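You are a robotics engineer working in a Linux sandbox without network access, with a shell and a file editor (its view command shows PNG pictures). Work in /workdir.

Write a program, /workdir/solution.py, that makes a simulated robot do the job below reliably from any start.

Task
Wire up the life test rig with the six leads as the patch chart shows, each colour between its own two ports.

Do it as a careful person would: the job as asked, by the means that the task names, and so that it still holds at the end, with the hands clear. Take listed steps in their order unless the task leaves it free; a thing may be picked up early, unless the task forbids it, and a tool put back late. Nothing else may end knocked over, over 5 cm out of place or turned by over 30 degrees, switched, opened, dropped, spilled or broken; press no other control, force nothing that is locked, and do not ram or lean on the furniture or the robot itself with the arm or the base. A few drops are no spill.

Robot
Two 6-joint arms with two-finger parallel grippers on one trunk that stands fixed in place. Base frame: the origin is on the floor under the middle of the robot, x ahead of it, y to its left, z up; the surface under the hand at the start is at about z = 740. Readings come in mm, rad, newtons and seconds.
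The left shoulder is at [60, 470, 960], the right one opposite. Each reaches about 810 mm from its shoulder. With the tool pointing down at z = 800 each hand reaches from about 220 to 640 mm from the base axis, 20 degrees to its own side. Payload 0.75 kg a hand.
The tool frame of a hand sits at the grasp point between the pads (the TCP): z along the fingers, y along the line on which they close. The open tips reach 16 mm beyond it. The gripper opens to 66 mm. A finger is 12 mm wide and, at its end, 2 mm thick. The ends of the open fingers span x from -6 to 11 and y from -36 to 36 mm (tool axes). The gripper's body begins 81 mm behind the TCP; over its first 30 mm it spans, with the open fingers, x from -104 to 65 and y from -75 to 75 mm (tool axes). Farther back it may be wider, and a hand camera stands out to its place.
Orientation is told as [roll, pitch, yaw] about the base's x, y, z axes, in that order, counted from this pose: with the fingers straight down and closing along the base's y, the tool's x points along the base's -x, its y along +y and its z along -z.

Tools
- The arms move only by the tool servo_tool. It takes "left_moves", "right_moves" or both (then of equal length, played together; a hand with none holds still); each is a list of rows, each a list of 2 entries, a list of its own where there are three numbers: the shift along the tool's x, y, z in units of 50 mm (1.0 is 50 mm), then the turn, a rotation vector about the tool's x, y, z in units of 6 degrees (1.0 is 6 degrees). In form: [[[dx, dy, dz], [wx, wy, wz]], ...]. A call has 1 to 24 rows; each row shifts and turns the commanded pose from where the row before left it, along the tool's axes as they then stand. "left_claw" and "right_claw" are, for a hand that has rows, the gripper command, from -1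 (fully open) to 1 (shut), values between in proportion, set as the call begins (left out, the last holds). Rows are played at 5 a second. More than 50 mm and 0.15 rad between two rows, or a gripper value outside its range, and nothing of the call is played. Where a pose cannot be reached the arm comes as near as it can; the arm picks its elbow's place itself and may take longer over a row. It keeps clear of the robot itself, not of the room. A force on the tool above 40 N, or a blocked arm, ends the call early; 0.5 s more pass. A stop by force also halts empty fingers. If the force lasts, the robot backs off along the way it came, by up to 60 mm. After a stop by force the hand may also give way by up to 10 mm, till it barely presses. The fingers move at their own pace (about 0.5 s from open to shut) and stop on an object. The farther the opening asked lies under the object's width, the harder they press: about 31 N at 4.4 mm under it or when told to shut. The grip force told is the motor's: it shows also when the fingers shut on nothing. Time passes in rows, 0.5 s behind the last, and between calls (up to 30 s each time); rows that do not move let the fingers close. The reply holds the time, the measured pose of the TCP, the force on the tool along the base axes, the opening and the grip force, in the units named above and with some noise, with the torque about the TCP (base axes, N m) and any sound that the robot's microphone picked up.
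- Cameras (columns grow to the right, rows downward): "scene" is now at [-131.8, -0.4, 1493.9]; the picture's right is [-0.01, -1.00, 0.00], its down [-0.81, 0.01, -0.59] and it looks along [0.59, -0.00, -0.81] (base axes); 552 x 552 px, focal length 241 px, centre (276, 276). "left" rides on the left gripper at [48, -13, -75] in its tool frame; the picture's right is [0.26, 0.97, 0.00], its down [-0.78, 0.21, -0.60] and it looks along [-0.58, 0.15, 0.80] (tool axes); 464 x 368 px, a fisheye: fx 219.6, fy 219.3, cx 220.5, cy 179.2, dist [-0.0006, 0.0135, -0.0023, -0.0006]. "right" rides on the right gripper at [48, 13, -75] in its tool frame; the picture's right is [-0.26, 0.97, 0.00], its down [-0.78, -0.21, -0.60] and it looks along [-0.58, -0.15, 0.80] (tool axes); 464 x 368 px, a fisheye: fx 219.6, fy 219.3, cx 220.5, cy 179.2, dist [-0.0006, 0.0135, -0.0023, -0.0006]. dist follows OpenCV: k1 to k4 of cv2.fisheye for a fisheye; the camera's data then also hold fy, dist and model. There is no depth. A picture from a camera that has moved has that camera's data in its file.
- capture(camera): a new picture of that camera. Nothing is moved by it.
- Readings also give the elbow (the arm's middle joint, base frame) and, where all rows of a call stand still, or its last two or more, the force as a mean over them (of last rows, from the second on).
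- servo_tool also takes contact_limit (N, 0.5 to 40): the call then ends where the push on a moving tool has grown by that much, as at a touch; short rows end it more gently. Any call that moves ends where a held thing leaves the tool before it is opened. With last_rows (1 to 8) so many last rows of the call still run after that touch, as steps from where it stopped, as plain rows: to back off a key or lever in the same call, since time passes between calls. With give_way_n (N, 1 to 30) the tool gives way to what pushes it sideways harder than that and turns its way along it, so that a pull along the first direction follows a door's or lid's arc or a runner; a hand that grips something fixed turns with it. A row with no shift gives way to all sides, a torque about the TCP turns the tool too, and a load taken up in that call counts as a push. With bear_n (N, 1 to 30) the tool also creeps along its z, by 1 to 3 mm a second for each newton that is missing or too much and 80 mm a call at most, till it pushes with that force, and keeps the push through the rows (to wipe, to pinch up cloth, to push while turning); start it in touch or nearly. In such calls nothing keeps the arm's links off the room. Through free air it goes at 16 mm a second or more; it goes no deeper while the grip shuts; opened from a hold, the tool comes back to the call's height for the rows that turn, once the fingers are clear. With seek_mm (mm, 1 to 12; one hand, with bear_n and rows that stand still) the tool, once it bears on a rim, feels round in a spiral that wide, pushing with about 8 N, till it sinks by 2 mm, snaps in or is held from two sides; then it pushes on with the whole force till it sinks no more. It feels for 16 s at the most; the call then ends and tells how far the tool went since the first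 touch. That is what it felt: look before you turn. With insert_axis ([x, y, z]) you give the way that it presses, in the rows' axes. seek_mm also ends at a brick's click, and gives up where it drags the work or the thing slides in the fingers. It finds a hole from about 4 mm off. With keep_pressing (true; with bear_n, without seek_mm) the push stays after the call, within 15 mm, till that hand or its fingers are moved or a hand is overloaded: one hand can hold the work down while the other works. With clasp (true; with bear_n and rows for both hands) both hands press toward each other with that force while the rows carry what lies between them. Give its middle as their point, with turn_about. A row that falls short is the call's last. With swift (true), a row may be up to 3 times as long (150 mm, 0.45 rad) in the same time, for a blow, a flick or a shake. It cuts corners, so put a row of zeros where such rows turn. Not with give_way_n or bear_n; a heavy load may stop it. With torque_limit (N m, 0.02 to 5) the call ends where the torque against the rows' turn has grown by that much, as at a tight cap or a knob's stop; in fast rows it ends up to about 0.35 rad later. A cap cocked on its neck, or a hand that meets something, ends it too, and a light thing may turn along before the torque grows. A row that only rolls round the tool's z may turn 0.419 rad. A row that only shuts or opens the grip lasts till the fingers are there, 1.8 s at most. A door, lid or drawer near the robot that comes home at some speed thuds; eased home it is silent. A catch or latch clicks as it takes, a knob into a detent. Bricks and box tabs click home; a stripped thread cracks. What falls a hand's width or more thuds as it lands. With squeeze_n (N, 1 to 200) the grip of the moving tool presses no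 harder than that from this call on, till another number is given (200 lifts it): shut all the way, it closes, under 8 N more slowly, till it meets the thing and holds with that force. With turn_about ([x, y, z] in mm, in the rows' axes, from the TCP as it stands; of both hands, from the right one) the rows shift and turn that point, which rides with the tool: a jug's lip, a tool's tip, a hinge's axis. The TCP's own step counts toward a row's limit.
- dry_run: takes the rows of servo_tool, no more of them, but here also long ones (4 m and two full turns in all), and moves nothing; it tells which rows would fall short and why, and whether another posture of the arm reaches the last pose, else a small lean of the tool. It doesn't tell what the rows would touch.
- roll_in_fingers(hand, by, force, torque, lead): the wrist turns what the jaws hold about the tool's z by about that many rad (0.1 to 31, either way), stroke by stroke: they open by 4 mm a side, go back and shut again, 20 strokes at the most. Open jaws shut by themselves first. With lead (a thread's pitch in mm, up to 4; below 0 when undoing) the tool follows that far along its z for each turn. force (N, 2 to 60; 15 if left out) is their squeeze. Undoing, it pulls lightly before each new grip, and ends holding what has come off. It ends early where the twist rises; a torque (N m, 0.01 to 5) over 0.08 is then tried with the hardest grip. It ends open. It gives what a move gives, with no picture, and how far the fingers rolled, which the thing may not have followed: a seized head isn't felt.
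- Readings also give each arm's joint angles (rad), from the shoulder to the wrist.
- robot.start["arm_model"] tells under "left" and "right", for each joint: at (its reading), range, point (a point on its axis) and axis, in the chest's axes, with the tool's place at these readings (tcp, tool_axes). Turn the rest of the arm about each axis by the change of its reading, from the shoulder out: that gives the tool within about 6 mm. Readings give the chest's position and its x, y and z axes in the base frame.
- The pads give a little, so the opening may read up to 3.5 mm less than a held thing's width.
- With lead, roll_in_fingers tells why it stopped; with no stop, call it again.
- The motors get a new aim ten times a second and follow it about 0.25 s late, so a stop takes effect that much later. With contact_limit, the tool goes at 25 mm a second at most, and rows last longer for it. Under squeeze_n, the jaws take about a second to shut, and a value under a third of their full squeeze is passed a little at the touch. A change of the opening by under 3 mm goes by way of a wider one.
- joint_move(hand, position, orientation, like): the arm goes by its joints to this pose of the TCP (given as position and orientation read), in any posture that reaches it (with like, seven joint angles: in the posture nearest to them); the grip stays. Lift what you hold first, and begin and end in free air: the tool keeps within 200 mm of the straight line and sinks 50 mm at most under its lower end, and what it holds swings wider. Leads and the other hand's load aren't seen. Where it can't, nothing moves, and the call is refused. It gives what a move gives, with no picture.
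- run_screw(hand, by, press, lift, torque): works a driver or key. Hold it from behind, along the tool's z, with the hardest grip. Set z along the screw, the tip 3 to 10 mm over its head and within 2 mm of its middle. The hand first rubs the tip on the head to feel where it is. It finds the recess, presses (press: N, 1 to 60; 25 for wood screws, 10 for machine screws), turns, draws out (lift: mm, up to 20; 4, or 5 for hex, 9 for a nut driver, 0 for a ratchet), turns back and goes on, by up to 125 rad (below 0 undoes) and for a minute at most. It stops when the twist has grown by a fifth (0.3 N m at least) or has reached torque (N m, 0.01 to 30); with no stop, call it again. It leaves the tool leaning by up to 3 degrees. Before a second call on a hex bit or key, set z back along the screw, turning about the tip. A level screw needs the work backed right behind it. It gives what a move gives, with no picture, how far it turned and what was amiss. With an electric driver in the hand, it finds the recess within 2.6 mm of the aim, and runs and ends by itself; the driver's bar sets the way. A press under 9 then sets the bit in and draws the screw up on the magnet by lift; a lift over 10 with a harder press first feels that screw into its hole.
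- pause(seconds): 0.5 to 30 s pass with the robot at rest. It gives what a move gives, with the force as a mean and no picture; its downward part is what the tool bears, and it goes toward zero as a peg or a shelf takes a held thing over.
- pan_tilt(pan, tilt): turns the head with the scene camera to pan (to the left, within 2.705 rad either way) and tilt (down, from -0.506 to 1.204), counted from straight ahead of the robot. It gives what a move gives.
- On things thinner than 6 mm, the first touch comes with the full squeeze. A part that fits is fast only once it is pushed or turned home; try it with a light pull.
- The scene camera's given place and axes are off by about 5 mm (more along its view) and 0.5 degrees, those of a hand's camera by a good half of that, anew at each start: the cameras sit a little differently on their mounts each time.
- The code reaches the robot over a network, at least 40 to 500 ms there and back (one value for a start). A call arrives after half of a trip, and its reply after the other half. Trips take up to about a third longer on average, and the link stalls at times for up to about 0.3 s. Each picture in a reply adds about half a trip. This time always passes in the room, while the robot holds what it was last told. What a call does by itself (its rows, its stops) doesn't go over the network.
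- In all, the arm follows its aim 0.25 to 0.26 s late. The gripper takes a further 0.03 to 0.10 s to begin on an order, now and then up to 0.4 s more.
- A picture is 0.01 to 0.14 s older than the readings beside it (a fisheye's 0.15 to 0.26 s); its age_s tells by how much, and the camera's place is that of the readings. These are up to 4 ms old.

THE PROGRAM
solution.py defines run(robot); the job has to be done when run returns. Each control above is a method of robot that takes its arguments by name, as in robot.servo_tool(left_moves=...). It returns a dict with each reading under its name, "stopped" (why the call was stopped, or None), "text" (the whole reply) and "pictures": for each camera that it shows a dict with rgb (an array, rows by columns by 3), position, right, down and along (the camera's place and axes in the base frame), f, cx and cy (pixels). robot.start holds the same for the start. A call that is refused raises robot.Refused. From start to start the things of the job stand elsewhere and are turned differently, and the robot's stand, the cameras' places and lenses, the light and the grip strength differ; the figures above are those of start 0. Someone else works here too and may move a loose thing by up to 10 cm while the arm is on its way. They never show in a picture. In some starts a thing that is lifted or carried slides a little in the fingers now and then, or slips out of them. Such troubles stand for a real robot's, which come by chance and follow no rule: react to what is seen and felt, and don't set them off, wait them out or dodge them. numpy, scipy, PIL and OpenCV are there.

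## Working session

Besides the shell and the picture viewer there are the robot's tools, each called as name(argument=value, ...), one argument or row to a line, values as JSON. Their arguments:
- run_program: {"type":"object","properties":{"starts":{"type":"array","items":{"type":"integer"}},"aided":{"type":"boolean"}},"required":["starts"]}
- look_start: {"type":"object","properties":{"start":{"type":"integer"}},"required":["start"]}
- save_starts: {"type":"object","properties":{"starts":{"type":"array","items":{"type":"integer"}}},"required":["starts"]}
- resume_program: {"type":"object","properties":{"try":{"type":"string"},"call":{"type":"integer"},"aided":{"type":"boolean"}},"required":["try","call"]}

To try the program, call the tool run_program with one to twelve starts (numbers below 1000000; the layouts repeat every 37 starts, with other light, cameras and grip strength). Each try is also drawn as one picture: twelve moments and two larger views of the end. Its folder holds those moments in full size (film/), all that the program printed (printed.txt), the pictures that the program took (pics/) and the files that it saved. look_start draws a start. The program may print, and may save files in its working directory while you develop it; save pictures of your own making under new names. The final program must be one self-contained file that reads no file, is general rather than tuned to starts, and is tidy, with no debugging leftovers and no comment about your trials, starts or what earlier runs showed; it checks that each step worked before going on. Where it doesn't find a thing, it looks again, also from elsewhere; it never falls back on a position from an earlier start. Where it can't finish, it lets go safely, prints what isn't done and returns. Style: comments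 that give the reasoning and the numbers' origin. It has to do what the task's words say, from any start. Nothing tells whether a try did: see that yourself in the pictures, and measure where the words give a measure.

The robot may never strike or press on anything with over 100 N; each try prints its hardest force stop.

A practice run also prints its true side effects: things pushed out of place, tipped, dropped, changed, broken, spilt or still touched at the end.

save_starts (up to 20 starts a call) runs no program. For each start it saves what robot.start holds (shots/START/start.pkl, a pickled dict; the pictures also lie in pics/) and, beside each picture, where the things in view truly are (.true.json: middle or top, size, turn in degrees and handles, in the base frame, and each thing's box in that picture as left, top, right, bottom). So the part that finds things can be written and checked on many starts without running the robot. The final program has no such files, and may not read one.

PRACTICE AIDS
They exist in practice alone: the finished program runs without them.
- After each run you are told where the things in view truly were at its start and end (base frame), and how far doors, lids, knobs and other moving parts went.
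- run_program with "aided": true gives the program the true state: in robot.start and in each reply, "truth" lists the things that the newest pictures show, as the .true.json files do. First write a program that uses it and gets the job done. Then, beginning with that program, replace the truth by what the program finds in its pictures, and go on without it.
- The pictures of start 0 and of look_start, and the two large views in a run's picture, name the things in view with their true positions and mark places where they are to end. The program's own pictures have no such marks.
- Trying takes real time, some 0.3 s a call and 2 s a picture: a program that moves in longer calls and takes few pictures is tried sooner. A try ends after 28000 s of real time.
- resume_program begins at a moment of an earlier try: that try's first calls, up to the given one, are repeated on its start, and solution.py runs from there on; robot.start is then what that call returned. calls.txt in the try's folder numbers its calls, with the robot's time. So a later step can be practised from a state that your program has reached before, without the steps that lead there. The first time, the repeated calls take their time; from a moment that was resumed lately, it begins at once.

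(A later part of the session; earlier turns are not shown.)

```bash
cd /workdir && cat src/e_plug.py && sed -n '/def feel/,/def line_up/p;/def run/,$p' src_035/j_insert.py
```

```text
# ---------------------------------------------------------------------------
# Plugs lying about. Measured in close pictures: a pin of 14 x 4 mm, a body of
# 30 x 13 x 13 mm and a tail of 10 mm, on a cable 4 mm thick.
# ---------------------------------------------------------------------------
PIN, BODY, THICK = 14.0, 30.0, 13.0
# log(red / green) and log(blue / green) of each plastic against the mat. Shade leaves them alone.
HUES = {"red": (1.1, 0.0), "yellow": (0.3, -0.95), "blue": (-0.45, 0.75), "green": (-0.65, -0.3), "grey": (0.13, 0.08)}


class Plug:
    """A plug lying flat: the middle of its body and the direction of its pin."""

    def __init__(self, colour, place, angle, score):
        self.colour, self.place, self.angle, self.score = colour, np.array(place, float), angle, score

    @property
    def tip(self):
        return self.shifted(BODY / 2 + PIN, 0).place

    def shifted(self, ahead, left):
        return Plug(self.colour, self.place + rot_z(self.angle) @ [ahead, left, 0], self.angle, self.score)


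def colour_evidence(rgb, seen, step, pixel):
    """For each lead's colour, a map of how much a level view looks like it (0 to 1)."""
    light = np.log(cv2.GaussianBlur(rgb, (0, 0), 0.6) + 6)
    hue = light[..., [0, 2]] - light[..., 1:2]
    hue -= np.median(hue[seen], axis=0)
    maps = {}
    for colour, direction in HUES.items():
        size, (u, v) = norm(direction), unit(np.array(direction))
        maps[colour] = np.clip((hue @ [u, v] - 1.2 * np.abs(hue @ [-v, u]) - min(0.04, 0.12 * size)) / (0.85 * size), 0, 1)
    # White and black share the hue of grey, and are lighter and no lighter than the mat round them.
    plain = maps.pop("grey") * np.clip(1.3 - 3 * np.max(list(maps.values()), axis=0), 0, 1)
    grey = light.mean(2)
    grey = np.where(seen, grey, np.median(grey[seen]))
    grey = (grey - cv2.medianBlur((grey * 45).astype(np.uint8), 2 * int(22 / step) + 1) / 45).astype(np.float32)
    # Where the camera is overexposed, white loses that hue.
    glaring = np.clip((rgb.max(2) - 230) / 20, 0, 1) * np.clip((rgb.min(2) - 160) / 30, 0, 1)
    maps["white"] = np.clip((grey - 0.05) / 0.7, 0, 1) * np.clip(2 * plain, glaring, 1)
    # The cameras' sharpening draws a dark line, two pixels wide, round light things.
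    halo = cv2.dilate(cv2.GaussianBlur(grey, (0, 0), 2.5 / step), np.ones([2 * int(2.5 * pixel / step) + 1] * 2))
    maps["black"] = plain * np.clip(0.6 - 3 * grey, 0, 1) * np.clip(2.2 - 3 * halo, 0, 1)
    return {colour: (m * seen).astype(np.float32) for colour, m in maps.items()}


def plug_pattern(angle, step, blur, colour):
    """Maps centred on a plug's body: its shape, the part that counts, and the room before its pin."""
    own = level_grid((0, 0), [step * (44 // step)] * 2, 0, step / 2) @ rot_z(angle)
    s, t = own[..., 0], np.abs(own[..., 1])
    behind = -s - BODY / 2
    shape = (np.abs(s) < BODY / 2) & (t < THICK / 2 + 0.5) | (behind > 0) & (t < np.maximum(4 - 0.15 * behind, 2))
    # The steel pin has the hue of the white and black plugs.
    shape = shape + {"white": 0.5, "black": 0.3}.get(colour, 0) * ((s > BODY / 2) & (s < BODY / 2 + PIN) & (t < 2))
    shape = cv2.GaussianBlur(shape.astype(np.float32), (0, 0), 2 * blur / step)
    maps = shape, (s > -40) & (s < 34) & (t < 13 + blur), (s > 28) & (s < 42) & (t < 5)
    return [m[::2, ::2].ravel().astype(np.float32) for m in maps]


class Ground:
    """A level patch of a picture, as a map of the leads' colours. `cover` hides parts of it."""

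    def __init__(self, view, centre, half, cover):
        self.view, z = view, TABLE + THICK / 2
        self.pixel = norm(np.r_[centre[:2], z] - view.position) / view.focal[0]
        self.step = float(np.clip(0.7 * self.pixel, 1.0, 2.2))
        self.grid = level_grid(centre[:2], np.add(half, 44), z, self.step)
        self.seen = view.shows(view.pixels(self.grid), 2)
        coarse = self.grid[1::2, 1::2]
        # The camera's place is known to about 3 mm.
        hidden = np.any([solid.hides(view.position, coarse, 3.0) for solid in cover], axis=0).astype(np.uint8)
        self.seen &= cv2.resize(hidden, self.seen.shape[::-1], interpolation=cv2.INTER_NEAREST) == 0
        self.seen[0, 0] = True
        self.evidence = colour_evidence(view.sample(view.rgb, self.grid).astype(np.float32), self.seen, self.step, self.pixel)

    def at(self, image, points):
        cells = (self.grid[0, 0, :2] - np.asarray(points)[..., :2]) / self.step
        return ndimage.map_coordinates(image, np.moveaxis(cells, -1, 0), order=1, mode="nearest")

    def clutter(self, points, blur, but=None):
        """How much of the ground round these points is covered by leads."""
        leads = np.max([m for colour, m in self.evidence.items() if colour != but], axis=0)
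        return self.at(cv2.GaussianBlur(np.clip(2 * leads - 0.3, 0, 1), (0, 0), blur / self.step), points)

    def plugs(self, colour, expected=None):
        """The plugs of a colour that lie here, the likeliest first. Pin and tail look much alike, so a match
        that points against an `expected` plug counts the less, the more clearly that one was seen."""
        evidence, step = self.evidence[colour], self.step
        angles = np.arange(0, 2 * np.pi, rad(10))
        shape, mask, room = np.stack([plug_pattern(a, step, 0.5 + 0.55 * self.pixel, colour) for a in angles], -1)
        edge = int(44 // step)
        windows = [np.lib.stride_tricks.sliding_window_view(m, [2 * edge + 1] * 2) for m in (evidence, self.seen.astype(np.float32))]
        places = np.argwhere(cv2.GaussianBlur(evidence, (0, 0), 4 / step)[edge:-edge, edge:-edge] > 0.2)
        scores = np.zeros((len(angles), *evidence.shape), np.float32)
        for part in np.array_split(places, len(places) // 500 + 1):
            e, v = (w[part[:, 0], part[:, 1]].reshape(len(part), len(mask)) for w in windows)
            # Correlation over the seen part only. A match counts less if it is faint, if it is half
            # hidden, or if it goes on beyond the pin, as a cable or a crack does.
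            count, sum_e, sum_s = v @ mask + 1, e @ mask, v @ (shape * mask)
            together = e @ (shape * mask) - sum_e * sum_s / count
            spread_e = np.maximum(e ** 2 @ mask - sum_e ** 2 / count, 0) + 0.002 * count
            spread_s = np.maximum(v @ (shape ** 2 * mask) - sum_s ** 2 / count, 1)
            strength = np.maximum(together / spread_s, 1e-3)
            shown = np.minimum(sum_s / (shape * mask).sum(0), count / mask.sum(0) + 0.2)
            goes_on = e @ room / (v @ room + 1) / strength
            scores[:, part[:, 0] + edge, part[:, 1] + edge] = (
                together / np.sqrt(spread_e * spread_s) * np.minimum(strength / 0.45, 1) ** 0.5
                * np.minimum(shown + 0.1, 1) * np.clip(1.05 - 0.6 * goes_on, 0.7, 1)).T
        if expected:
            scores[np.cos(angles - expected.angle) < -0.5] *= np.interp(expected.score, (0.65, 0.9), (1, 0.65))
        best, found = scores.max(0), []
        for y, x in np.argwhere((best == cv2.dilate(best, np.ones([2 * int(9 / step) + 1] * 2))) & (best > 0.45)):
            k = scores[:, y, x].argmax()
            around = scores[np.arange(k - 1, k + 2) % len(angles), y - 1:y + 2, x - 1:x + 2].max(axis=(1, 2))
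            angle = angles[k] + rad(10) * vertex(*around)
            place = self.grid[0, 0] - step * np.r_[peak_of(best, y, x)[::-1], 0]
            # A cable has a plug's colour and length, but leaves most of its width bare.
            body = place + corners(np.arange(-12, 13, 2), np.arange(-5, 6), (0,)) @ rot_z(angle).T
            filled = np.percentile(np.r_[self.at(evidence, body)[self.at(self.seen * 1.0, body) > 0.9], 0], 25)
            found.append(Plug(colour, place, wrap(angle), float(best[y, x] * min(0.65 + 1.2 * filled, 1))))
        found.sort(key=lambda plug: -plug.score)
        # A weaker match that overlaps a plug is that plug's tail or pin.
        return [p for i, p in enumerate(found) if not any(
            np.all(np.abs((p.place - o.place) @ rot_z(o.angle))[:2] < [32, 10]) for o in found[:i])]


def front_edge(view, start):
    """Where the bench's dark rim, or the robot's stand before it, ends the ground in front of x = start."""
    grid = level_grid((start - 160, 0), (160, 250), TABLE, 4.0)
    rows = np.median(view.sample(view.grey(), grid), axis=1)
    dark = np.flatnonzero(rows[4:] < 0.72 * rows[:-4])
    return grid[dark[0] + 3 if len(dark) else 20, 0, 0]
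    def feel(self):
        """Set the pin on the panel beside the port. A picture tells the direction to its tip but hardly the
        distance; now the tip is where that line meets the panel. Gives False if it stands on something else."""
        grip = self.grip
        for place in self.beside():
            self.line_up(place, 2.5)
            self.lower(5)
            if self.depth() > 2.5:
                self.lower(4)
            self.sight()
            self.measure((3, 1), 0.15, 20)
            farther = norm(self.tip() - self.eye) * self.depth() / (self.tip() - self.eye)[2]
            note("FEEL", farther)
            # A cable under the pin makes it seem 10 mm farther.
            if -13 < farther < 6:
                grip.tip += farther * unit(grip.tip - grip.view.position)
                self.measure((1, 0.6), 0.12, 0)
                grip.tip += (grip.tip - grip.view.position) * self.depth() / (self.tip() - self.eye)[2]
                self.straighten()
                return True
        return False

    def line_up(self, target, tolerance=0.7):
    def run(self):
        guess, sweeps, trust = PinGuess(self.tip() - self.eye), 0, 0
        for _ in range(8):
            if not trust and not self.feel():
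                depth = -np.inf
            else:
                depth, trust = self.peck(guess), (trust or 3) - 1
            if self.snapped():
                return self.release()
            if -2 < depth < 3:
                continue
            # Neither on the panel nor home: the plug has shifted in the fingers, or a cable is in the way.
            if not self.pull():
                standing = self.standing()
                note("FAST", standing)
                if standing < 2.5:
                    return self.release()
                self.ease()
                self.pull()
                break
            if not -2 < depth < 7.5:
                if sweeps == 2 or depth > PIN + 4:
                    break
                self.sweep()
                sweeps += 1
            trust = 0
            self.sight()
            self.measure((5, 1), 0.3, 29)
            self.straighten()
        self.arm.move(self.swung(self.arm.q, ABOVE))
        raise Trouble("the plug does not go in")

    def release(self):
        """Let go of the seated plug. The fingers leave along themselves, so that they slide out from under the cable."""
        arm = self.arm
        self.socket.filled, self.cell.held = True, None
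        arm.play([arm.rest()] * 2, opening=22)
        tcp, axes = arm.pose()
        arm.move(arm.bring(arm.q, np.zeros(3), tcp - 40 * axes[:, 2] + 15 * UP), step=15)
```

```bash
cd /workdir && sed -n 225,266p src/k_job.py && cat rep.py lg.py && cat st_lap.py && cat t_det.py mkdet.py
```

```text
    def plan(self, plugs, ground, taker):
        """Choose a plug and a grasp. Gives them with the plug as it is to be laid first, or with None to go straight on."""
        options = []
        for plug in plugs:
            beside = plug.place + corners((-12, -4, 4), (-13, -9, 0, 9, 13), (0,)) @ rot_z(plug.angle).T
            cost = 3 * (1 - self.credit(plug)) + 5 * ground.clutter(beside, 2, plug.colour).mean() + 0.8 * self.shunning(plug.place)
            if Grasp(taker).possible(self.bench, [plug.place], [plug.angle], SPARE / 2, 4)[0]:
                options.append((cost + self.failures(plug, Grasp(taker)), plug, None))
            # If it cannot be laid for the taker, the other arm may lay it better for itself first.
            options += [(cost + (1.5 if arm is taker else 6), plug, arm) for arm in self.arms]
        least, best = np.inf, None
        for _, plug, arm in sorted(options, key=lambda option: option[0]):
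            # Beyond a cost of 1000 the cable would not come to lie on free ground.
            if least < 1000 or best and self.tried and arm not in (None, taker):
                break
            cost, grasp, laid = self.staging(plug, self.givers(plug), arm) if arm else (0, Grasp(taker), None)
            if cost < least:
                least, best = cost, (plug, grasp, laid)
        return best

    # ---- taking, carrying and laying ----

    def touch_down(self, grasp, plug, opening=None):
        """Lower the fingertips on to the bench, so that their height is certain, and stop pressing.
        Gives how far above the bench they stand."""
        arm = grasp.arm
        stopped = arm.move(grasp.joints(plug, 20), step=15, opening=opening) or arm.move(grasp.joints(plug, 6), step=9)
        if not stopped and (arm.pose()[0] - grasp.pose(plug.place, plug.angle)[0])[2] < 10.5:
            # The farther the arm reaches, the softer it is and the deeper it has to aim.
            arm.move(grasp.joints(plug, -2 - norm((plug.place - arm.shoulder)[:2]) / 120), step=5)
        arm.play([arm.rest()])
        miss = arm.pose()[0] - grasp.pose(plug.place, plug.angle)[0]
        note("touch", miss @ rot_z(plug.angle))
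        return miss[2]

    @staticmethod
    def neighbours(ground, plug):
        """How far from a plug's left and right side the next plug begins, and whether anything at all lies within the jaws."""
        across, gaps, crowded = np.arange(8, 28.0), [], False
        for side in (1, -1):
            beside = plug.place + corners((-14, -8, -2, 4), side * across, (0,)) @ rot_z(plug.angle).T
            taken = ground.clutter(beside, 0.8).reshape(4, -1)
import sys,glob,re
for d in sorted(glob.glob(f'/workdir/runs/{int(sys.argv[1]):03d}_*'),key=lambda s:int(s.split('start')[-1])):
    if len(sys.argv)>2 and d.split('start')[-1] not in sys.argv[2:]: continue
    out=d.split('start')[-1]+':'; n=''
    for l in open(d+'/log.txt'):
        w=l.split()
        if l.startswith('    #'): n=w[0]
        if l.startswith('plan'): out+=f' |{n} {w[1][:3]} {w[4][0]}{w[5][:3]} '+w[6][0].upper()+('' if l.strip().endswith('None') else 'stage')
        elif l.startswith('TROUBLE'): out+=f' !!{n} '+l[8:48].strip()+'!!'
        elif l.startswith(('CRASH','END','NOTE','CAP','SHAKE','AUDIT','FAST','RIDER','MOVED')) or re.match(r'\w*Error',l): out+=' '+l.strip()[:70]
        elif l.startswith('FEEL'): out+=f' f{float(w[1]):.0f}'
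        elif l.startswith('lay '): out+=' lay'
        elif l.startswith('standing'): out+=f'({float(w[1]):.1f})'
        elif l.startswith('PECK'): out+=f' ok' if w[2]=='True' else f' x{float(w[3]):.0f}'
        elif l.startswith('  draw 9'): out+=' OUT'
        elif 'STOP' in l: out+=' STOP'+w[0]
    print(out)
import sys,glob,re
# lg.py RUN_START from to [all]: log lines between call numbers
r,s=sys.argv[1].split('_'); a,b=int(sys.argv[2]),int(sys.argv[3]); n=0
for l in open(f'/workdir/runs/{int(r):03d}_start{s}/log.txt'):
    m=re.match(r'    #(\d+)',l)
    if m: n=int(m[1])
    if a<=n<=b and (len(sys.argv)>4 or ' n=' not in l or 'STOP' in l or 'heard' in l): print(l.rstrip()[:200])
import sys,glob,re,numpy as np
np.set_printoptions(precision=1,suppress=True,linewidth=200)
V=lambda l:[float(x) for x in re.search(r'\(([^)]*)\)',l)[1].split()]
X=[]
for d in sorted(glob.glob(f'runs/{int(sys.argv[1]):03d}_*')):
    L=open(d+'/log.txt').read().split('\n'); first=False; Y=[]
    for i,l in enumerate(L):
        if l.startswith('plan'): job=l.split()[1:7]; first=True
        if l.startswith('insert'): q=V(l)
        if l.startswith('  lap') and first:
            first=False; e0=V(L[i-2]); lead=float(L[i-2].split()[-1]); e1=V(l); e2=V(L[i+2]); F=V(L[i-1].split('F')[1])
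            f=float([x for x in L[i:i+15] if x.startswith('FEEL')][0].split()[1])
            Y.append((job[5]=='right',job[3]=='sample',lead,e0[2],e1[2]-e0[2],e1[0]-e0[0],e2[0]-e1[0],e2[2]-e1[2],F[2],f))
    Y=np.array(Y,float); X+=list(Y)
    print(d[-3:],'L',Y[Y[:,0]==0,2:].mean(0),'R',Y[Y[:,0]==1,2:].mean(0))
X=np.array(X); print('lead e0z lapdz lapdx pressdx pressdz Fz feel')
for r in (0,1):
  for s in (0,1):
    m=(X[:,0]==r)&(X[:,1]==s); print(r,s,m.sum(),X[m,2:].mean(0),X[m,2:].std(0),'lifted',(X[m,4]>1).sum(),'corr',np.corrcoef(X[m,2],X[m,-1])[0,1].round(2))
from dev import *
from sh import dec
import sys
D=pickle.load(open('det.pkl','rb')); B=mk(); be=Bench(B)
GAIN=np.array(eval(os.environ.get('GAIN','1.')))
def ground(e):
    p=dec(e['p']); p['rgb']=np.clip(p['rgb']*GAIN,0,255).astype(np.uint8); V=View(p,*p['view'])
    for b,q in zip(B,p['boxes']): b.pose=q
    be.chart=p['chart']; be.rebuild()
    class A: sign=1 if p['cam']=='right' else -1; pose=lambda:p['pose']; reading=lambda n:p['state'][p['cam']+'_opening']
    return Ground(V,np.r_[e['centre'],746],(22,22) if e['kind']=='hover' else (85,85),be.solids+[Fingers(A)])
def one(i):
    e=D[i]; G=ground(e); f=G.plugs(e['colour']); res=[]
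    for t in e['T']:
        c=np.array(t['centre'])
        if np.abs(c[:2]-e['centre']).max()>(15 if e['kind']=='hover' else 45): continue
        q=min(f,key=lambda q:norm((q.place-c)[:2]),default=None)
        if q is None or norm((q.place-c)[:2])>16: res.append((0,0,0)); continue
        res.append((q.score,np.degrees(wrap(q.angle-rad(t['yaw']-90))),norm((q.place-c)[:2])))
    false=[q.score for q in f if all(norm((q.place-t['centre'])[:2])>16 for t in e['T'])] if e['T'] else []
    return i,res,max(false,default=0)
if __name__=='__main__':
    from multiprocessing import Pool
    cols=sys.argv[1].split(','); idx=[i for i,e in enumerate(D) if e['colour'] in cols or cols==['all']]
    R=Pool(2).map(one,idx,8)
    for c in sorted({D[i]['colour'] for i in idx}):
        for kind in ('inspect','hover'):
            X=[(D[i]['run']+':%d'%D[i]['k'],*r) for i,res,_ in R if D[i]['colour']==c and D[i]['kind']==kind for r in res]
            s=np.array([x[1] for x in X]); a=np.abs([x[2] for x in X]); F=sorted([(round(f,2),D[i]['run']+':%d'%D[i]['k']) for i,_,f in R if D[i]['colour']==c and D[i]['kind']==kind])[::-1]
            print(c,kind,len(X),'score pct',np.percentile(s,[2,10,50]),'low',(s<0.6).sum(),'rev',((a>150)&(s>0.5)).sum(),'angle pct',np.percentile(a[(a<30)&(s>0.5)],[50,90,98]),'false',F[:3])
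            if len(sys.argv)>2: print('    ',[(x[0],round(x[1],2),round(x[2])) for x in X if x[1]<0.62 or abs(x[2])>150][:40])
# collects hover / inspect pictures with truth into det.pkl
import sys,glob,re,pickle,numpy as np
from sh import pics
out=[]
for d in [f[:-9] for f in sorted(glob.glob('runs/0[2-9][0-9]_*/pics.pkl')) if int(f[5:8]) in map(int,sys.argv[1:])]:
    P=pics(d); L=open(d+'/log.txt').read().split('\n'); colour=None; centre=None
    for i,l in enumerate(L):
        if l.startswith('== '): colour=l.split()[1]
        if l.startswith('plan'): centre=[float(x) for x in re.search(r'\(([^)]*)\)',l)[1].split()]
        m=re.match(r'    #(\d+) pic (\d+) (\w+) (hover|inspect)',l)
        if m:
            p=P[int(m[2])]
            if m[4]=='inspect': centre=[float(x) for x in re.search(r'\(([^)]*)\)',L[i+1])[1].split()][:2]
            T=[t for t in p['truth'] if t['name']==colour+' plug' and t['centre'][2]<757]
            out.append(dict(p=p,run=d[5:8]+'_'+d.split('start')[1],k=int(m[2]),kind=m[4],colour=colour,centre=centre,T=T))
pickle.dump(out,open('det.pkl','wb')); print(len(out)); print(out[0]['T'],out[0]['centre'])
```

```bash
cd /workdir && python rep.py 43 && python st_lap.py 43 | tail -5
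```

```text
58: |#43 bla bNEG Rstage |#70 bla bNEG Lstage |#97 bla bNEG L f2 ok(0.5) |#139 bla cCOM Lstage |#160 bla cCOM L f4 ok(0.8) |#205 whi c1 R f-10 x0 x9 f-4 ok(0.2) |#305 whi sC Rstage |#325 whi sC R f-3 ok(0.1) |#368 yel c2 Lstage |#395 yel c2 Rstage |#422 yel c2 R f-6 x9 f-0 ok(-2.2) |#510 yel sA Rstage |#530 yel sA R f-2 ok(-0.2) |#569 blu c3 Lstage |#595 blu c3 Rstage |#620 blu c3 R f-13 f-14 f-14 f-14 f-20 f-22 f-22 f-24 f-23 f-23 f-24 f-25 f-17 f-11 x17 f-5 x10 !!#823 the plug sits askew in the fingers!! lay |#841 blu c3 R f-19 f-22 f-22 f-23 f-24 f-35 f-32 f-36 f-36 f-37 f-37 f-38 f-38 f-40 f-28 f-30 f-29 f-30 !!#1038 the plug does not go in!! lay |#1054 blu c3 R f-1 ok(-0.7) !!#1108 no plug to be had!! !!#1116 no plug to be had!! |#1121 blu sB Rstage |#1141 blu sB R f-2 ok(1.9) OUT f-7 x9 f-8 x14 f-25 STOP#1257 f-18 !!#1265 the plug sits askew in the fingers!! lay |#1280 red bPOS L f-1 x10 f-7 x12 f-34 f-26 !!#1385 the plug sits askew in the fingers!! lay |#1401 red bPOS L f1 ok(0.2) |#1444 red sFEE L f1 ok(-0.0) |#1488 gre bEAR Rstage |#1515 gre bEAR Lstage |#1542 gre bEAR L f2 ok(-0.2) |#1584 gre sEAR L f2 ok(0.1) |#1629 blu sB Rstage CAP END 11 t 2401.20 cpu 87.11
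61: |#46 bla bNEG Rstage |#74 bla bNEG Lstage |#99 bla bNEG L f1 ok(-0.2) |#142 bla cCOM Lstage |#162 bla cCOM L f0 x1 ok(0.2) |#209 whi c1 R f-2 ok(0.9) |#254 whi sC Rstage |#274 whi sC R !!#285 the plug sits askew in the fingers!! lay |#297 whi sC R !!#300 the plug is gone!! |#305 whi sC R !!#316 the plug sits askew in the fingers!! lay |#328 whi sC R !!#331 the plug is gone!! |#336 whi sC R f-2 ok(0.0) |#377 yel c2 Lstage |#405 yel c2 Rstage |#431 yel c2 R f-1 ok(0.7) |#474 yel sA Rstage |#494 yel sA R f-2 ok(-1.3) |#543 blu c3 Lstage RIDER 3484.80 |#581 blu c3 Rstage |#607 blu c3 R f-1 ok(-0.3) |#656 blu sB Rstage |#676 blu sB R f-13 x9 f1 ok(1.4) |#763 red bPOS L f4 ok(1.7) OUT f-2 ok(0.5) |#836 red sFEE L f1 ok(0.1) |#878 gre bEAR Rstage |#905 gre bEAR Lstage |#931 gre bEAR L f-2 x9 f0 ok(1.0) |#1015 gre sEAR L f1 ok(0.4) END 12 t 1552.60 cpu 56.12
87: |#45 bla bNEG Rstage |#73 bla bNEG Lstage |#98 bla bNEG L f2 ok(0.6) |#140 bla cCOM Lstage |#162 bla cCOM Rstage |#185 bla cCOM Rstage |#206 bla cCOM Rstage |#227 bla cCOM Rstage |#248 bla cCOM Rstage |#269 bla cCOM R f-1 ok(-0.1) |#308 whi c1 R f-2 ok(-0.6) |#352 whi sC R f-4 ok(-1.2) |#401 yel c2 Lstage |#425 yel c2 Rstage |#451 yel c2 R STOP#463 !!#463 the plug slipped out of the fingers!! |#471 yel c2 Rstage |#497 yel c2 R f-9 x10 f-20 f-33 f-25 f-28 f-25 f-28 f-25 f-31 !!#624 the plug sits askew in the fingers!! lay |#641 yel c2 R f-3 x1 x0 x0 f0 x-0 x9 f-3 x10 f-2 x9 f-2 x13 f-28 f-30 !!#828 the plug sits askew in the fingers!! lay |#846 yel c2 R f-1 ok(0.9) |#896 yel sA Rstage |#916 yel sA R !!#926 the fingers closed to 9.3 mm, not on a p!! |#931 yel sA Rstage |#952 yel sA R f-2 ok(0.3) |#992 blu c3 Lstage |#1016 blu c3 Rstage |#1042 blu c3 R f-8 x4 f-1 x5 f-3 x14 f-20 f-24 f-18 f-19 f-20 f-24 !!#1181 the plug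 sits askew in the fingers!! lay |#1200 blu c3 R f-3 ok(-0.5) MOVED sample 0.76 (-15.0 -20.0 0.27) |#1287 blu sB Rstage |#1307 blu sB R f-3 x0 x-0 x0 f-2 x9 f-6 x4 f-0 x5 f-0 x5 f-1 x8 f-23 CAP END 7 t 2400.50 cpu 75.92
89: |#42 bla bNEG Rstage |#70 bla bNEG Lstage |#95 bla bNEG L !!#106 the plug sits askew in the fingers!! lay |#121 bla bNEG L f-0 ok(1.3) |#161 bla cCOM Lstage |#181 bla cCOM L f-3 ok(0.8) |#238 whi c1 R f-0 ok(0.0) |#283 whi sC Rstage |#303 whi sC R f-3 x9 f-2 ok(-0.6) |#381 yel c2 Lstage |#407 yel c2 Lstage |#435 yel c2 R f1 ok(0.4) |#481 yel sA R f-2 ok(0.3) |#521 blu c3 Lstage |#547 blu c3 Rstage |#572 blu c3 R f0 ok(-0.1) |#613 blu sB R f-4 ok(0.4) |#663 red bPOS L f1 ok(-0.3) |#704 red sFEE L f1 ok(1.0) |#750 gre bEAR Rstage |#775 gre bEAR Lstage |#801 gre bEAR L f3 x1 x0 ok(1.2) |#859 gre sEAR Lstage |#880 gre sEAR L f1 ok(0.5) END 12 t 1560.10 cpu 50.85
92: |#43 bla bNEG Rstage |#71 bla bNEG Lstage |#97 bla bNEG L f0 ok(1.8) OUT f1 ok(1.3) |#165 bla cCOM Lstage |#185 bla cCOM L f1 ok(0.6) |#224 whi c1 R !!#227 the plug is gone!! |#232 whi c1 R !!#235 the plug is gone!! |#240 whi c1 R f-0 ok(0.2) |#280 whi sC Rstage |#300 whi sC R !!#303 the plug is gone!! |#308 whi sC R f-1 ok(0.0) |#352 yel c2 Lstage |#379 yel c2 Rstage |#405 yel c2 R f-3 ok(0.4) |#445 yel sA R f-0 ok(0.6) |#484 blu c3 Lstage |#510 blu c3 Rstage |#537 blu c3 R f-0 ok(0.5) |#581 blu sB R f-4 ok(0.0) |#624 red bPOS L !!#627 the plug is gone!! |#632 red bPOS L f-1 ok(-0.3) |#677 red sFEE L f0 ok(0.1) |#716 gre bEAR Rstage |#744 gre bEAR Lstage |#769 gre bEAR L f0 ok(0.3) |#812 gre sEAR L !!#823 the plug sits askew in the fingers!! lay |#834 gre sEAR L f-0 ok(0.2) END 12 t 1402.20 cpu 53.05
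122: |#42 bla bNEG Rstage |#69 bla bNEG Lstage |#94 bla bNEG L f1 ok(-0.0) |#139 bla cCOM Lstage |#160 bla cCOM L f-0 ok(-0.2) |#204 whi c1 R !!#215 the plug sits askew in the fingers!! lay |#232 whi c1 R f-1 ok(-1.0) |#276 whi sC Rstage |#297 whi sC Rstage |#318 whi sC R f1 ok(-0.0) |#358 yel c2 Lstage |#385 yel c2 Rstage |#410 yel c2 R f3 ok(0.7) |#451 yel sA Rstage |#471 yel sA R f-0 ok(0.8) |#513 blu c3 Lstage |#541 blu c3 R f-2 ok(-1.0) |#590 blu sB Rstage |#610 blu sB Rstage |#631 blu sB R f0 ok(-0.1) |#671 red bPOS Lstage |#703 red bPOS L f-0 ok(-0.0) |#751 red sFEE Lstage |#772 red sFEE L f-1 x2 ok(-0.6) |#818 gre bEAR Rstage |#845 gre bEAR Lstage |#871 gre bEAR L f-5 x8 f-0 x9 f-20 f-28 !!#972 the plug sits askew in the fingers!! lay |#989 gre bEAR L f-0 ok(0.1) |#1035 gre sEAR L f-2 x0 ok(-0.1) END 12 t 1636.30 cpu 58.82
151: |#42 bla bNEG Rstage |#69 bla bNEG Lstage |#94 bla bNEG L f-1 ok(0.5) |#138 bla cCOM Lstage |#159 bla cCOM L f-1 ok(-0.2) |#198 whi c1 Rstage |#223 whi c1 R f-2 STOP#255 ok(0.7) |#267 whi sC Rstage |#287 whi sC R f-1 ok(0.1) |#325 yel c2 Lstage RIDER 3479.96 RIDER 4772.24 |#372 yel c2 Rstage |#397 yel c2 R f0 ok(0.2) |#437 yel sA Rstage |#457 yel sA R f-1 ok(-0.1) |#496 blu c3 Lstage |#522 blu c3 Rstage |#547 blu c3 R f-1 x0 x-0 ok(2.1) OUT f0 ok(2.8) OUT f0 ok(-0.6) |#652 blu sB Rstage |#672 blu sB R !!#683 the plug sits askew in the fingers!! lay |#695 blu sB R f-1 ok(-0.5) |#734 red bPOS L f-1 ok(-0.9) |#776 red sFEE L f-1 ok(-0.4) |#818 gre bEAR Rstage |#845 gre bEAR Lstage |#869 gre bEAR L f0 ok(0.3) |#913 gre sEAR Lstage |#934 gre sEAR L f-1 ok(-0.0) END 12 t 1457.50 cpu 57.39
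152: |#43 bla bNEG Rstage |#71 bla bNEG L f-0 ok(0.1) |#111 bla cCOM Lstage |#131 bla cCOM L !!#142 the plug sits askew in the fingers!! lay |#154 bla cCOM L f-0 ok(-0.5) |#192 whi c1 R f-1 ok(0.6) |#234 whi sC Rstage |#254 whi sC R f-1 ok(0.2) |#298 yel c2 Lstage |#328 yel c2 Rstage |#354 yel c2 R f-2 ok(-0.1) |#395 yel sA Rstage |#415 yel sA R f-2 ok(-0.3) |#455 blu c3 Lstage |#484 blu c3 Rstage |#509 blu c3 R f-1 x0 ok(0.3) |#555 blu sB R f-2 ok(0.0) |#596 red bPOS L f-1 x2 ok(-0.3) |#645 red sFEE Lstage |#665 red sFEE L f-1 ok(0.5) |#707 gre bEAR Rstage |#735 gre bEAR Lstage |#764 gre bEAR L f-2 ok(-0.1) |#808 gre sEAR L f-0 ok(0.6) END 12 t 1348.60 cpu 48.53
154: |#39 bla bNEG Rstage |#66 bla bNEG Lstage |#92 bla bNEG L f-1 ok(0.1) |#133 bla cCOM L !!#136 the plug lies otherwise than it seemed!! |#141 bla cCOM Lstage |#161 bla cCOM Lstage |#182 bla cCOM L f-1 ok(0.3) |#222 whi c1 Rstage |#247 whi c1 R f-1 ok(0.2) |#291 whi sC Rstage |#312 whi sC R f-1 ok(-0.2) |#354 yel c2 Lstage |#384 yel c2 R f-1 ok(0.8) |#426 yel sA R f0 x1 ok(2.2) STOP#470 OUT STOP#471 f-2 ok(2.3) STOP#508 OUT STOP#509 STOP#510 STOP#511 f-2 x0 x0 x0 f-4 x0 x-0 x-0 !!#572 the plug does not go in!! lay |#585 yel sA R f1 x0 x1 ok(0.6) |#646 blu c3 Lstage |#676 blu c3 R f-0 ok(0.4) |#716 blu sB R f-2 ok(0.1) |#763 red bPOS L f-0 ok(0.1) |#811 red sFEE Lstage |#831 red sFEE L f-2 ok(2.4) OUT f0 ok(-0.3) |#901 gre bEAR Rstage |#927 gre bEAR Lstage |#953 gre bEAR L f1 ok(0.5) |#996 gre sEAR Lstage |#1017 gre sEAR L f-0 x1 ok(1.7) OUT f-0 x0 ok(-0.4) END 12 t 1594.20 cpu 58.79
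157: |#42 bla bNEG Lstage |#68 bla bNEG L f0 ok(-0.1) |#111 bla cCOM Lstage |#136 bla cCOM L f-1 x0 x-0 x1 f-0 ok(0.1) |#199 whi c1 Rstage |#224 whi c1 R f-3 ok(0.4) |#267 whi sC R f-1 ok(0.3) |#305 yel c2 Lstage |#331 yel c2 Rstage |#358 yel c2 R f-2 ok(0.6) |#403 yel sA R f-2 ok(0.7) |#442 blu c3 Lstage |#468 blu c3 Lstage |#495 blu c3 R f-2 x8 f0 ok(0.1) |#579 blu sB R f-1 ok(-0.4) |#623 red bPOS L f0 ok(-0.3) |#665 red sFEE Lstage |#685 red sFEE L f-1 ok(-0.0) |#729 gre bEAR Rstage |#759 gre bEAR L f0 ok(-0.0) |#802 gre sEAR L f0 ok(-0.1) END 12 t 1327.20 cpu 46.26
164: |#45 bla bNEG Rstage |#71 bla bNEG Lstage |#95 bla bNEG L f0 ok(0.2) |#136 bla cCOM Lstage |#156 bla cCOM L f0 ok(0.6) |#198 whi c1 R f-1 ok(-0.3) |#239 whi sC Rstage |#259 whi sC R f-0 ok(0.3) |#301 yel c2 Lstage |#331 yel c2 R f-2 x0 x1 ok(-0.2) |#383 yel sA Rstage |#404 yel sA R f-1 ok(0.4) |#445 blu c3 Lstage |#471 blu c3 Lstage |#501 blu c3 R f-1 ok(-0.0) |#546 blu sB R f-1 ok(0.3) |#586 red bPOS L f0 ok(-1.0) |#642 red sFEE Lstage |#662 red sFEE Lstage |#683 red sFEE L f-1 ok(-0.7) |#727 gre bEAR Rstage |#756 gre bEAR L f0 ok(-0.3) |#797 gre sEAR Lstage |#817 gre sEAR L f-2 ok(-1.7) END 12 t 1363.80 cpu 49.74
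168: |#43 bla bNEG Rstage |#69 bla bNEG Rstage !!#72 the plug is gone!! |#78 bla bNEG Lstage |#103 bla bNEG L f4 ok(-0.1) |#146 bla cCOM L f3 ok(0.7) |#185 whi c1 R f-2 ok(0.7) |#228 whi sC R f-7 ok(0.0) |#280 yel c2 Lstage |#305 yel c2 Rstage |#332 yel c2 R f-1 ok(1.0) |#375 yel sA R f-1 ok(0.1) |#415 blu c3 Lstage |#441 blu c3 Rstage |#468 blu c3 R f-1 ok(0.2) |#510 blu sB R f-0 ok(0.6) |#556 red bPOS L f1 x1 x1 x1 f1 ok(0.1) |#629 red sFEE Lstage |#649 red sFEE L f1 ok(-0.3) |#688 gre bEAR Rstage |#713 gre bEAR Lstage |#746 gre bEAR L f2 ok(-0.6) |#789 gre sEAR L !!#804 the plug sits askew in the fingers!! lay |#816 gre sEAR L f3 ok(0.6) END 12 t 1249.90 cpu 52.28
lead e0z lapdz lapdx pressdx pressdz Fz feel
0 0 47 [-2.5  0.3  0.   1.2  1.4 -0.2  7.1  0.2] [4.8 0.7 0.3 1.7 0.4 0.2 1.9 1.6] lifted 0 corr 0.12
0 1 22 [-2.1  0.4 -0.   0.8  1.  -0.2  8.2  0.1] [6.  0.5 0.4 1.1 0.4 0.2 2.3 1.2] lifted 0 corr 0.05
1 0 42 [-3.8 -0.7 -0.3  0.9  1.3 -0.5  7.3 -2.5] [4.7 1.1 1.1 2.  0.5 0.5 2.1 3.9] lifted 2 corr -0.02
1 1 37 [-3.8 -0.4 -0.1  1.6  1.  -0.3  8.4 -1.9] [3.9 0.5 0.3 1.4 0.5 0.5 2.1 2.4] lifted 0 corr 0.0
```

```bash
cd /workdir && python rep.py 35
```

```text
58: |#43 bla bNEG Rstage |#71 bla bNEG Lstage |#95 bla bNEG L f-5 ok |#130 bla cCOM Lstage |#149 bla cCOM L f-1 ok |#182 whi c1 R f-3 ok |#215 whi sC Rstage |#234 whi sC R f-2 ok |#269 yel c2 Lstage |#295 yel c2 Lstage |#324 yel c2 Rstage |#350 yel c2 R !!#361 the plug sits askew in the fingers!! lay |#376 yel c2 R f-3 ok |#410 yel sA Rstage |#431 yel sA R f-3 ok |#463 blu c3 Lstage |#489 blu c3 Rstage |#513 blu c3 R f-3 ok |#562 blu sB Rstage |#581 blu sB R f-1 ok |#618 red bPOS L f2 ok |#656 red sFEE L !!#667 the plug sits askew in the fingers!! lay |#678 red sFEE L f1 ok |#710 gre bEAR Rstage |#736 gre bEAR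 Lstage |#762 gre bEAR L f2 ok |#800 gre sEAR L f4 ok END 12 t 1315.70 cpu 155.61
59: |#43 bla bNEG Rstage |#68 bla bNEG Lstage |#94 bla bNEG L f-0 ok |#131 bla cCOM Lstage |#150 bla cCOM L f-1 x0 ok |#188 whi c1 R f-3 ok |#222 whi sC Rstage |#241 whi sC R f-2 ok STOP#267 |#274 yel c2 Lstage |#301 yel c2 R f-1 ok |#337 yel sA R f-0 ok |#374 blu c3 Rstage |#399 blu c3 R f-1 ok |#436 blu sB Rstage |#454 blu sB R f1 ok |#489 red bPOS L f-1 ok |#521 red sFEE L f-1 ok |#554 gre bEAR Rstage |#578 gre bEAR Lstage |#602 gre bEAR L f0 ok |#637 gre sEAR Lstage |#656 gre sEAR L f-0 ok END 12 t 1270.40 cpu 129.85
60: |#43 bla bNEG Rstage |#68 bla bNEG Lstage |#94 bla bNEG L f1 x0 ok |#136 bla cCOM Lstage |#155 bla cCOM L f1 ok |#186 whi c1 R f-0 x12 STOP#233 f2 ok |#269 whi sC Rstage |#287 whi sC R f-1 ok |#321 yel c2 Lstage |#349 yel c2 R f-0 ok |#386 yel sA R f1 ok |#422 blu c3 Lstage |#449 blu c3 Rstage |#480 blu c3 R f-0 ok |#518 blu sB R f1 ok |#555 red bPOS L f7 f7 f-11 x0 x2 x9 f-13 x-0 x0 x0 f-1 x0 !!#690 the plug does not go in!! lay |#706 red bPOS L f-6 x1 x2 x5 f-9 x3 x5 f-5 x12 !!#828 the plug sits askew in the fingers!! lay |#846 red bPOS L f0 x0 x1 ok |#895 red sFEE Lstage |#914 red sFEE L f0 ok |#952 gre bEAR Rstage |#976 gre bEAR Lstage |#1001 gre bEAR L f0 ok |#1039 gre sEAR L f1 ok END 12 t 1912.40 cpu 158.56
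61: |#46 bla bNEG Rstage |#71 bla bNEG Lstage |#97 bla bNEG L f-1 ok |#132 bla cCOM Lstage |#151 bla cCOM L f-1 x2 ok |#193 whi c1 R f-1 ok |#228 whi sC R !!#231 the plug lies otherwise than it seemed!! |#236 whi sC R f-3 ok STOP#263 |#270 yel c2 Lstage |#297 yel c2 Rstage |#322 yel c2 R f-1 ok |#359 yel sA Rstage |#378 yel sA R f-2 ok |#421 blu c3 Lstage |#448 blu c3 Rstage |#473 blu c3 R f-2 STOP#507 ok |#517 blu sB R !!#520 the plug lies otherwise than it seemed!! |#526 blu sB R !!#536 the plug lies otherwise than it seemed!! |#542 blu sB R !!#545 the plug lies otherwise than it seemed!! |#550 blu sB R !!#553 the plug lies otherwise than it seemed!! |#558 blu sB R f-4 x19 !!#597 the plug does not go in!! lay STOP#602 |#611 red bPOS L f-0 ok |#648 red sFEE Lstage |#667 red sFEE L f-1 ok |#703 gre bEAR Rstage |#730 gre bEAR Lstage |#755 gre bEAR L f0 ok |#789 gre sEAR L f-1 ok |#827 blu sB Rstage |#847 blu sB R f-1 ok END 12 t 1426.60 cpu 159.87
74: |#40 bla bNEG R f0 ok |#73 bla cCOM Rstage |#92 bla cCOM R f-5 ok |#124 whi c1 R f-1 ok |#158 whi sC R f-1 ok |#193 yel c2 Lstage |#223 yel c2 R f-2 x1 ok |#266 yel sA R f-1 ok STOP#292 |#299 blu c3 Rstage !!#328 the fingers do not get down beside the p!! |#333 blu c3 Rstage |#379 blu c3 R f-1 ok |#420 blu sB Rstage |#439 blu sB R f0 ok STOP#469 |#476 red bPOS L f-0 x0 ok |#517 red sFEE Lstage |#536 red sFEE L f-0 ok |#571 gre bEAR Rstage |#599 gre bEAR L f1 ok |#631 gre sEAR Lstage |#650 gre sEAR Lstage |#669 gre sEAR L f2 x1 ok END 12 t 1345.60 cpu 124.26
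87: |#45 bla bNEG Rstage |#72 bla bNEG Lstage |#96 bla bNEG L f1 ok |#128 bla cCOM Lstage !!#133 the plug lies out of reach!! |#138 bla cCOM Lstage |#158 bla cCOM Rstage |#180 bla cCOM R f1 x1 ok |#218 whi c1 R f-1 ok |#251 whi sC Rstage |#270 whi sC R f-0 ok |#305 yel c2 Lstage |#328 yel c2 Rstage |#353 yel c2 R f-1 ok |#392 yel sA Rstage |#411 yel sA R f-1 ok STOP#439 |#446 blu c3 Lstage |#469 blu c3 Rstage |#494 blu c3 R f-0 ok |#536 blu sB Rstage |#555 blu sB R f-0 ok |#592 red bPOS L f-1 ok STOP#626 |#630 red sFEE Lstage |#649 red sFEE L f-1 ok |#684 gre bEAR Rstage |#711 gre bEAR Lstage |#736 gre bEAR L f0 ok |#773 gre sEAR L f-0 ok END 12 t 1398.60 cpu 145.65
89: |#42 bla bNEG Rstage |#69 bla bNEG Lstage |#93 bla bNEG L f0 ok |#128 bla cCOM Lstage |#147 bla cCOM Lstage |#166 bla cCOM Lstage |#185 bla cCOM Lstage |#204 bla cCOM L !!#208 the plug lies otherwise than it seemed!! |#213 bla cCOM Lstage |#236 bla cCOM Lstage |#255 bla cCOM Lstage |#273 bla cCOM Lstage |#294 whi c1 R f-2 x10 f-1 ok |#373 whi sC Rstage |#392 whi sC R f0 ok |#425 yel c2 Lstage |#450 yel c2 Rstage |#476 yel c2 R f-1 ok |#512 yel sA R f-3 ok |#545 blu c3 Lstage |#570 blu c3 Rstage |#597 blu c3 R f0 ok |#646 blu sB Rstage |#665 blu sB R f1 ok !!#696 no plug to be had!! !!#697 no plug to be had!! !!#698 no plug to be had!! !!#699 no plug to be had!! !!#700 no plug to be had!! |#704 gre bEAR Rstage |#729 gre bEAR Lstage |#754 gre bEAR L f1 ok |#797 gre sEAR Lstage |#816 gre sEAR L f0 ok |#853 bla cCOM Lstage |#872 bla cCOM L f1 ok STOP#908 !!#940 no plug to be had!! !!#941 no plug to be had!! !!#942 no plug to be had!! !!#943 no plug to be had!! !!#944 no plug to be had!! !!#946 no plug to be had!! !!#947 no plug to be had!! !!#948 no plug to be had!! !!#949 no plug to be had!! !!#950 no plug to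 be had!! END 10 t 1681.00 cpu 176.27
92: |#43 bla bNEG Rstage |#70 bla bNEG Lstage |#95 bla bNEG L f-1 ok !!#135 no plug to be had!! !!#140 no plug to be had!! !!#145 no plug to be had!! !!#150 no plug to be had!! !!#155 no plug to be had!! |#160 whi c1 R !!#183 the fingers do not get down beside the p!! |#189 whi c1 R !!#200 the plug lies otherwise than it seemed!! |#205 whi c1 R !!#228 the fingers do not get down beside the p!! |#234 whi c1 R !!#237 the plug lies otherwise than it seemed!! |#242 whi c1 R !!#265 the fingers do not get down beside the p!! |#271 yel c2 Lstage |#296 yel c2 Rstage |#321 yel c2 R f-2 ok |#359 yel sA Rstage |#378 yel sA R f-2 ok STOP#404 |#410 blu c3 Lstage |#435 blu c3 Rstage |#460 blu c3 R f0 ok |#501 blu sB R f0 ok |#537 red bPOS L f-1 ok |#570 red sFEE L f-1 ok |#606 gre bEAR Rstage |#633 gre bEAR Lstage |#657 gre bEAR L f1 ok |#698 gre sEAR L !!#709 the plug sits askew in the fingers!! lay |#720 gre sEAR L f-0 ok |#756 bla cCOM Lstage |#775 bla cCOM Lstage |#794 bla cCOM L !!#809 the plug sits askew in the fingers!! lay |#821 bla cCOM L f-1 ok |#862 whi c1 R f0 ok |#903 whi sC Rstage |#921 whi sC R !!#924 the plug lies otherwise than it seemed!! |#929 whi sC R !!#932 the plug lies otherwise than it seemed!! |#937 whi sC R !!#940 the plug lies otherwise than it seemed!! |#945 whi sC R !!#948 the plug lies otherwise than it seemed!! |#953 whi sC R !!#956 the plug lies otherwise than it seemed!! |#962 whi sC R !!#965 the plug lies otherwise than it seemed!! |#970 whi sC R !!#973 the plug lies otherwise than it seemed!! |#978 whi sC R !!#981 the plug lies otherwise than it seemed!! |#986 whi sC R !!#989 the plug lies otherwise than it seemed!! |#994 whi sC R !!#997 the plug lies otherwise than it seemed!! END 11 t 1747.70 cpu 186.71
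114: |#42 bla bNEG Rstage |#68 bla bNEG L f-1 ok |#101 bla cCOM Lstage |#120 bla cCOM L f-1 ok |#153 whi c1 Rstage |#178 whi c1 R f-0 ok |#212 whi sC Rstage |#231 whi sC R f-1 ok |#264 yel c2 Lstage RIDER 3673.56 RIDER 4065.60 RIDER 3175.04 RIDER 4748.04 |#329 yel c2 Rstage |#354 yel c2 R f-1 x0 ok |#393 yel sA R !!#404 the plug sits askew in the fingers!! lay |#415 yel sA R f-1 ok |#446 blu c3 Lstage |#471 blu c3 Rstage |#499 blu c3 R f-1 ok |#534 blu sB Rstage |#553 blu sB R f-1 ok |#585 red bPOS L f-1 ok |#618 red sFEE Lstage |#637 red sFEE L f-1 ok |#670 gre bEAR Rstage |#716 gre bEAR Lstage |#739 gre bEAR L f3 x-0 x0 x-0 f0 x-0 x-0 x-0 f1 x2 x2 !!#825 the plug does not go in!! lay |#842 gre bEAR L f1 x0 x0 x0 f0 x0 x0 x1 f-0 x0 x0 !!#909 the plug does not go in!! lay |#927 gre bEAR L !!#938 the plug sits askew in the fingers!! lay |#955 gre bEAR L f0 ok |#990 gre sEAR L f0 ok END 12 t 1628.10 cpu 177.02
118: |#43 bla bNEG Rstage |#68 bla bNEG Lstage |#93 bla bNEG L f1 ok |#129 bla cCOM Lstage |#148 bla cCOM L f-0 ok STOP#178 |#184 whi c1 R f-2 ok |#220 whi sC Rstage |#239 whi sC R f-1 ok |#273 yel c2 Lstage |#298 yel c2 Rstage |#324 yel c2 R f-1 ok |#359 yel sA Rstage |#378 yel sA R f-1 ok |#415 blu c3 Lstage |#440 blu c3 Lstage !!#468 the fingers do not get down beside the p!! |#473 blu c3 Lstage |#498 blu c3 Rstage |#525 blu c3 R f0 ok |#561 blu sB Rstage |#580 blu sB R f-1 ok |#616 red bPOS L f2 ok |#658 red sFEE Lstage |#678 red sFEE L f1 ok |#717 gre bEAR Rstage |#745 gre bEAR L !!#755 the plug is gone!! |#760 gre bEAR L !!#788 the fingers do not get down beside the p!! |#793 gre bEAR L !!#821 the fingers do not get down beside the p!! |#826 gre bEAR L !!#854 the fingers do not get down beside the p!! |#859 gre bEAR L !!#887 the fingers do not get down beside the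 p!! |#893 gre bEAR L !!#910 the plug is gone!! |#915 gre bEAR L !!#943 the fingers do not get down beside the p!! |#948 gre bEAR L !!#976 the fingers do not get down beside the p!! |#981 gre bEAR L !!#1009 the fingers do not get down beside the p!! |#1014 gre bEAR L !!#1042 the fingers do not get down beside the p!! |#1048 gre bEAR L !!#1076 the fingers do not get down beside the p!! |#1081 gre bEAR L !!#1109 the fingers do not get down beside the p!! |#1114 gre bEAR L !!#1142 the fingers do not get down beside the p!! |#1147 gre bEAR L !!#1175 the fingers do not get down beside the p!! |#1180 gre bEAR L f-0 ok |#1227 gre sEAR L f-0 ok CAP END 12 t 2100.50 cpu 198.65
122: |#42 bla bNEG Rstage |#66 bla bNEG Lstage |#91 bla bNEG L f-0 ok |#128 bla cCOM Lstage |#147 bla cCOM L f0 ok STOP#173 |#179 whi c1 R f-1 ok |#215 whi sC R f1 x-0 x-0 x-0 f-3 ok STOP#264 |#270 yel c2 Lstage |#297 yel c2 Rstage |#321 yel c2 R f-1 ok |#356 yel sA R f-1 ok |#389 blu c3 Lstage |#415 blu c3 Rstage |#440 blu c3 R f1 ok |#477 blu sB Rstage |#496 blu sB R f0 ok |#533 red bPOS L f5 ok |#587 red sFEE L !!#591 the plug lies otherwise than it seemed!! |#596 red sFEE Lstage |#615 red sFEE L f1 x-2 f2 x2 x-3 f2 x2 x3 x3 f-1 x2 ok |#769 gre bEAR Rstage |#795 gre bEAR Lstage !!#824 the fingers do not get down beside the p!! |#829 gre bEAR Rstage |#855 gre bEAR Lstage !!#884 the fingers do not get down beside the p!! |#889 gre bEAR Rstage |#916 gre bEAR Lstage !!#944 the fingers do not get down beside the p!! |#949 gre bEAR Rstage |#976 gre bEAR Lstage |#1001 gre bEAR Lstage |#1026 gre bEAR L f0 ok |#1075 gre sEAR Lstage |#1094 gre sEAR L f-0 ok END 12 t 1851.20 cpu 194.09
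151: |#42 bla bNEG Rstage |#68 bla bNEG Lstage |#93 bla bNEG L f-1 ok |#129 bla cCOM Lstage |#148 bla cCOM L f-1 ok !!#187 no plug to be had!! !!#198 no plug to be had!! !!#209 no plug to be had!! |#214 whi c1 Rstage !!#253 no plug to be had!! !!#267 no plug to be had!! |#272 yel c2 Lstage RIDER 3605.80 |#307 yel c2 Rstage |#333 yel c2 R f-1 ok STOP#371 |#375 yel sA R f0 ok |#408 blu c3 Lstage |#433 blu c3 Rstage |#459 blu c3 R !!#477 the plug is gone!! |#482 blu c3 R f1 ok STOP#519 |#523 blu sB R f0 ok |#556 red bPOS Lstage |#582 red bPOS L f-1 ok |#618 red sFEE Lstage |#638 red sFEE L f-1 ok |#672 gre bEAR Rstage |#698 gre bEAR Lstage |#722 gre bEAR L f-0 ok |#759 gre sEAR L f-2 ok |#798 whi c1 R f-0 ok |#839 whi sC Rstage |#857 whi sC Rstage |#880 whi sC Rstage |#898 whi sC Rstage |#916 whi sC R f-0 ok END 12 t 1533.40 cpu 177.18
```

```bash
cd /workdir && cat runs/043_*/log.txt runs/035_*/log.txt | grep -o "heard[^]]*" | sed 's/[0-9.]\+/N/g' | sort | uniq -c | sort -rn | head -20; for d in runs/043_* runs/035_*; do echo -n "${d#runs/} $(grep -o 'heard[^]]*' $d/log.txt | grep -o snap | wc -l)-$(grep -o 'heard[^]]*' $d/log.txt | grep -o pop | wc -l) $(grep END $d/log.txt | cut -d' ' -f2); "; done; cat st_stand.py
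```

```text
    288 heard: snap
      9 heard: pop
      3 heard: thud
      1 heard: thud, thud
043_start122 12-0 12; 043_start151 14-2 12; 043_start152 12-0 12; 043_start154 16-4 12; 043_start157 12-0 12; 043_start164 12-0 12; 043_start168 12-0 12; 043_start58 12-1 11; 043_start61 13-1 12; 043_start87 7-0 7; 043_start89 12-0 12; 043_start92 13-1 12; 035_start114 12-0 12; 035_start118 12-0 12; 035_start122 12-0 12; 035_start151 12-0 12; 035_start58 12-0 12; 035_start59 12-0 12; 035_start60 12-0 12; 035_start61 12-0 12; 035_start74 12-0 12; 035_start87 12-0 12; 035_start89 10-0 10; 035_start92 11-0 11; import sys,glob,re,numpy as np,subprocess
from sh import pics
args=[]; X=[]
for d in sorted(glob.glob(f'runs/{int(sys.argv[1]):03d}_*')):
    P=pics(d); L=open(d+'/log.txt').read().split('\n'); k=0; out=''
    for i,l in enumerate(L):
        m=re.match(r'    #(\d+) pic (\d+)',l)
        if m: k=int(m[2]); n=m[1]
        if l.startswith('plan'): job=l.split()[1:6]
        if l.startswith('standing'):
            s=float(l.split()[1]); base=798 if job[3]=='sample' else 813
            near=lambda p:[t for t in p['truth'] or [] if t['name']==job[0]+' plug' and t['centre'][2]>790 and t['tilt']<30 and np.linalg.norm(np.subtract(t['centre'],P[k]['pose'][0]))<30]
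            c=near(P[k]); later=[t for p in P[k+1:] for t in near(p)]
            if s>float(sys.argv[2]): print(d[5:],k,job[0],job[4],s,[(t['centre'][2]-base,t['tilt']) for t in c]); args+=[sys.argv[1]+'_'+d.split('start')[1],str(k)]
            elif c and later: X.append((s,c[0]['centre'][2]-base,later[-1]['centre'][2]-base,later[-1]['tilt']))
X=np.array(X)
for z in (0,1,2,3): print('held z',z,(X[:,1]==z).sum(),np.round(np.percentile(np.r_[X[X[:,1]==z,0],np.nan][:max(1,(X[:,1]==z).sum())],[5,50,95]),1),'end z',(X[:,2]==z).sum())
subprocess.run(['python','crop.py']+args,stdout=subprocess.DEVNULL)
```

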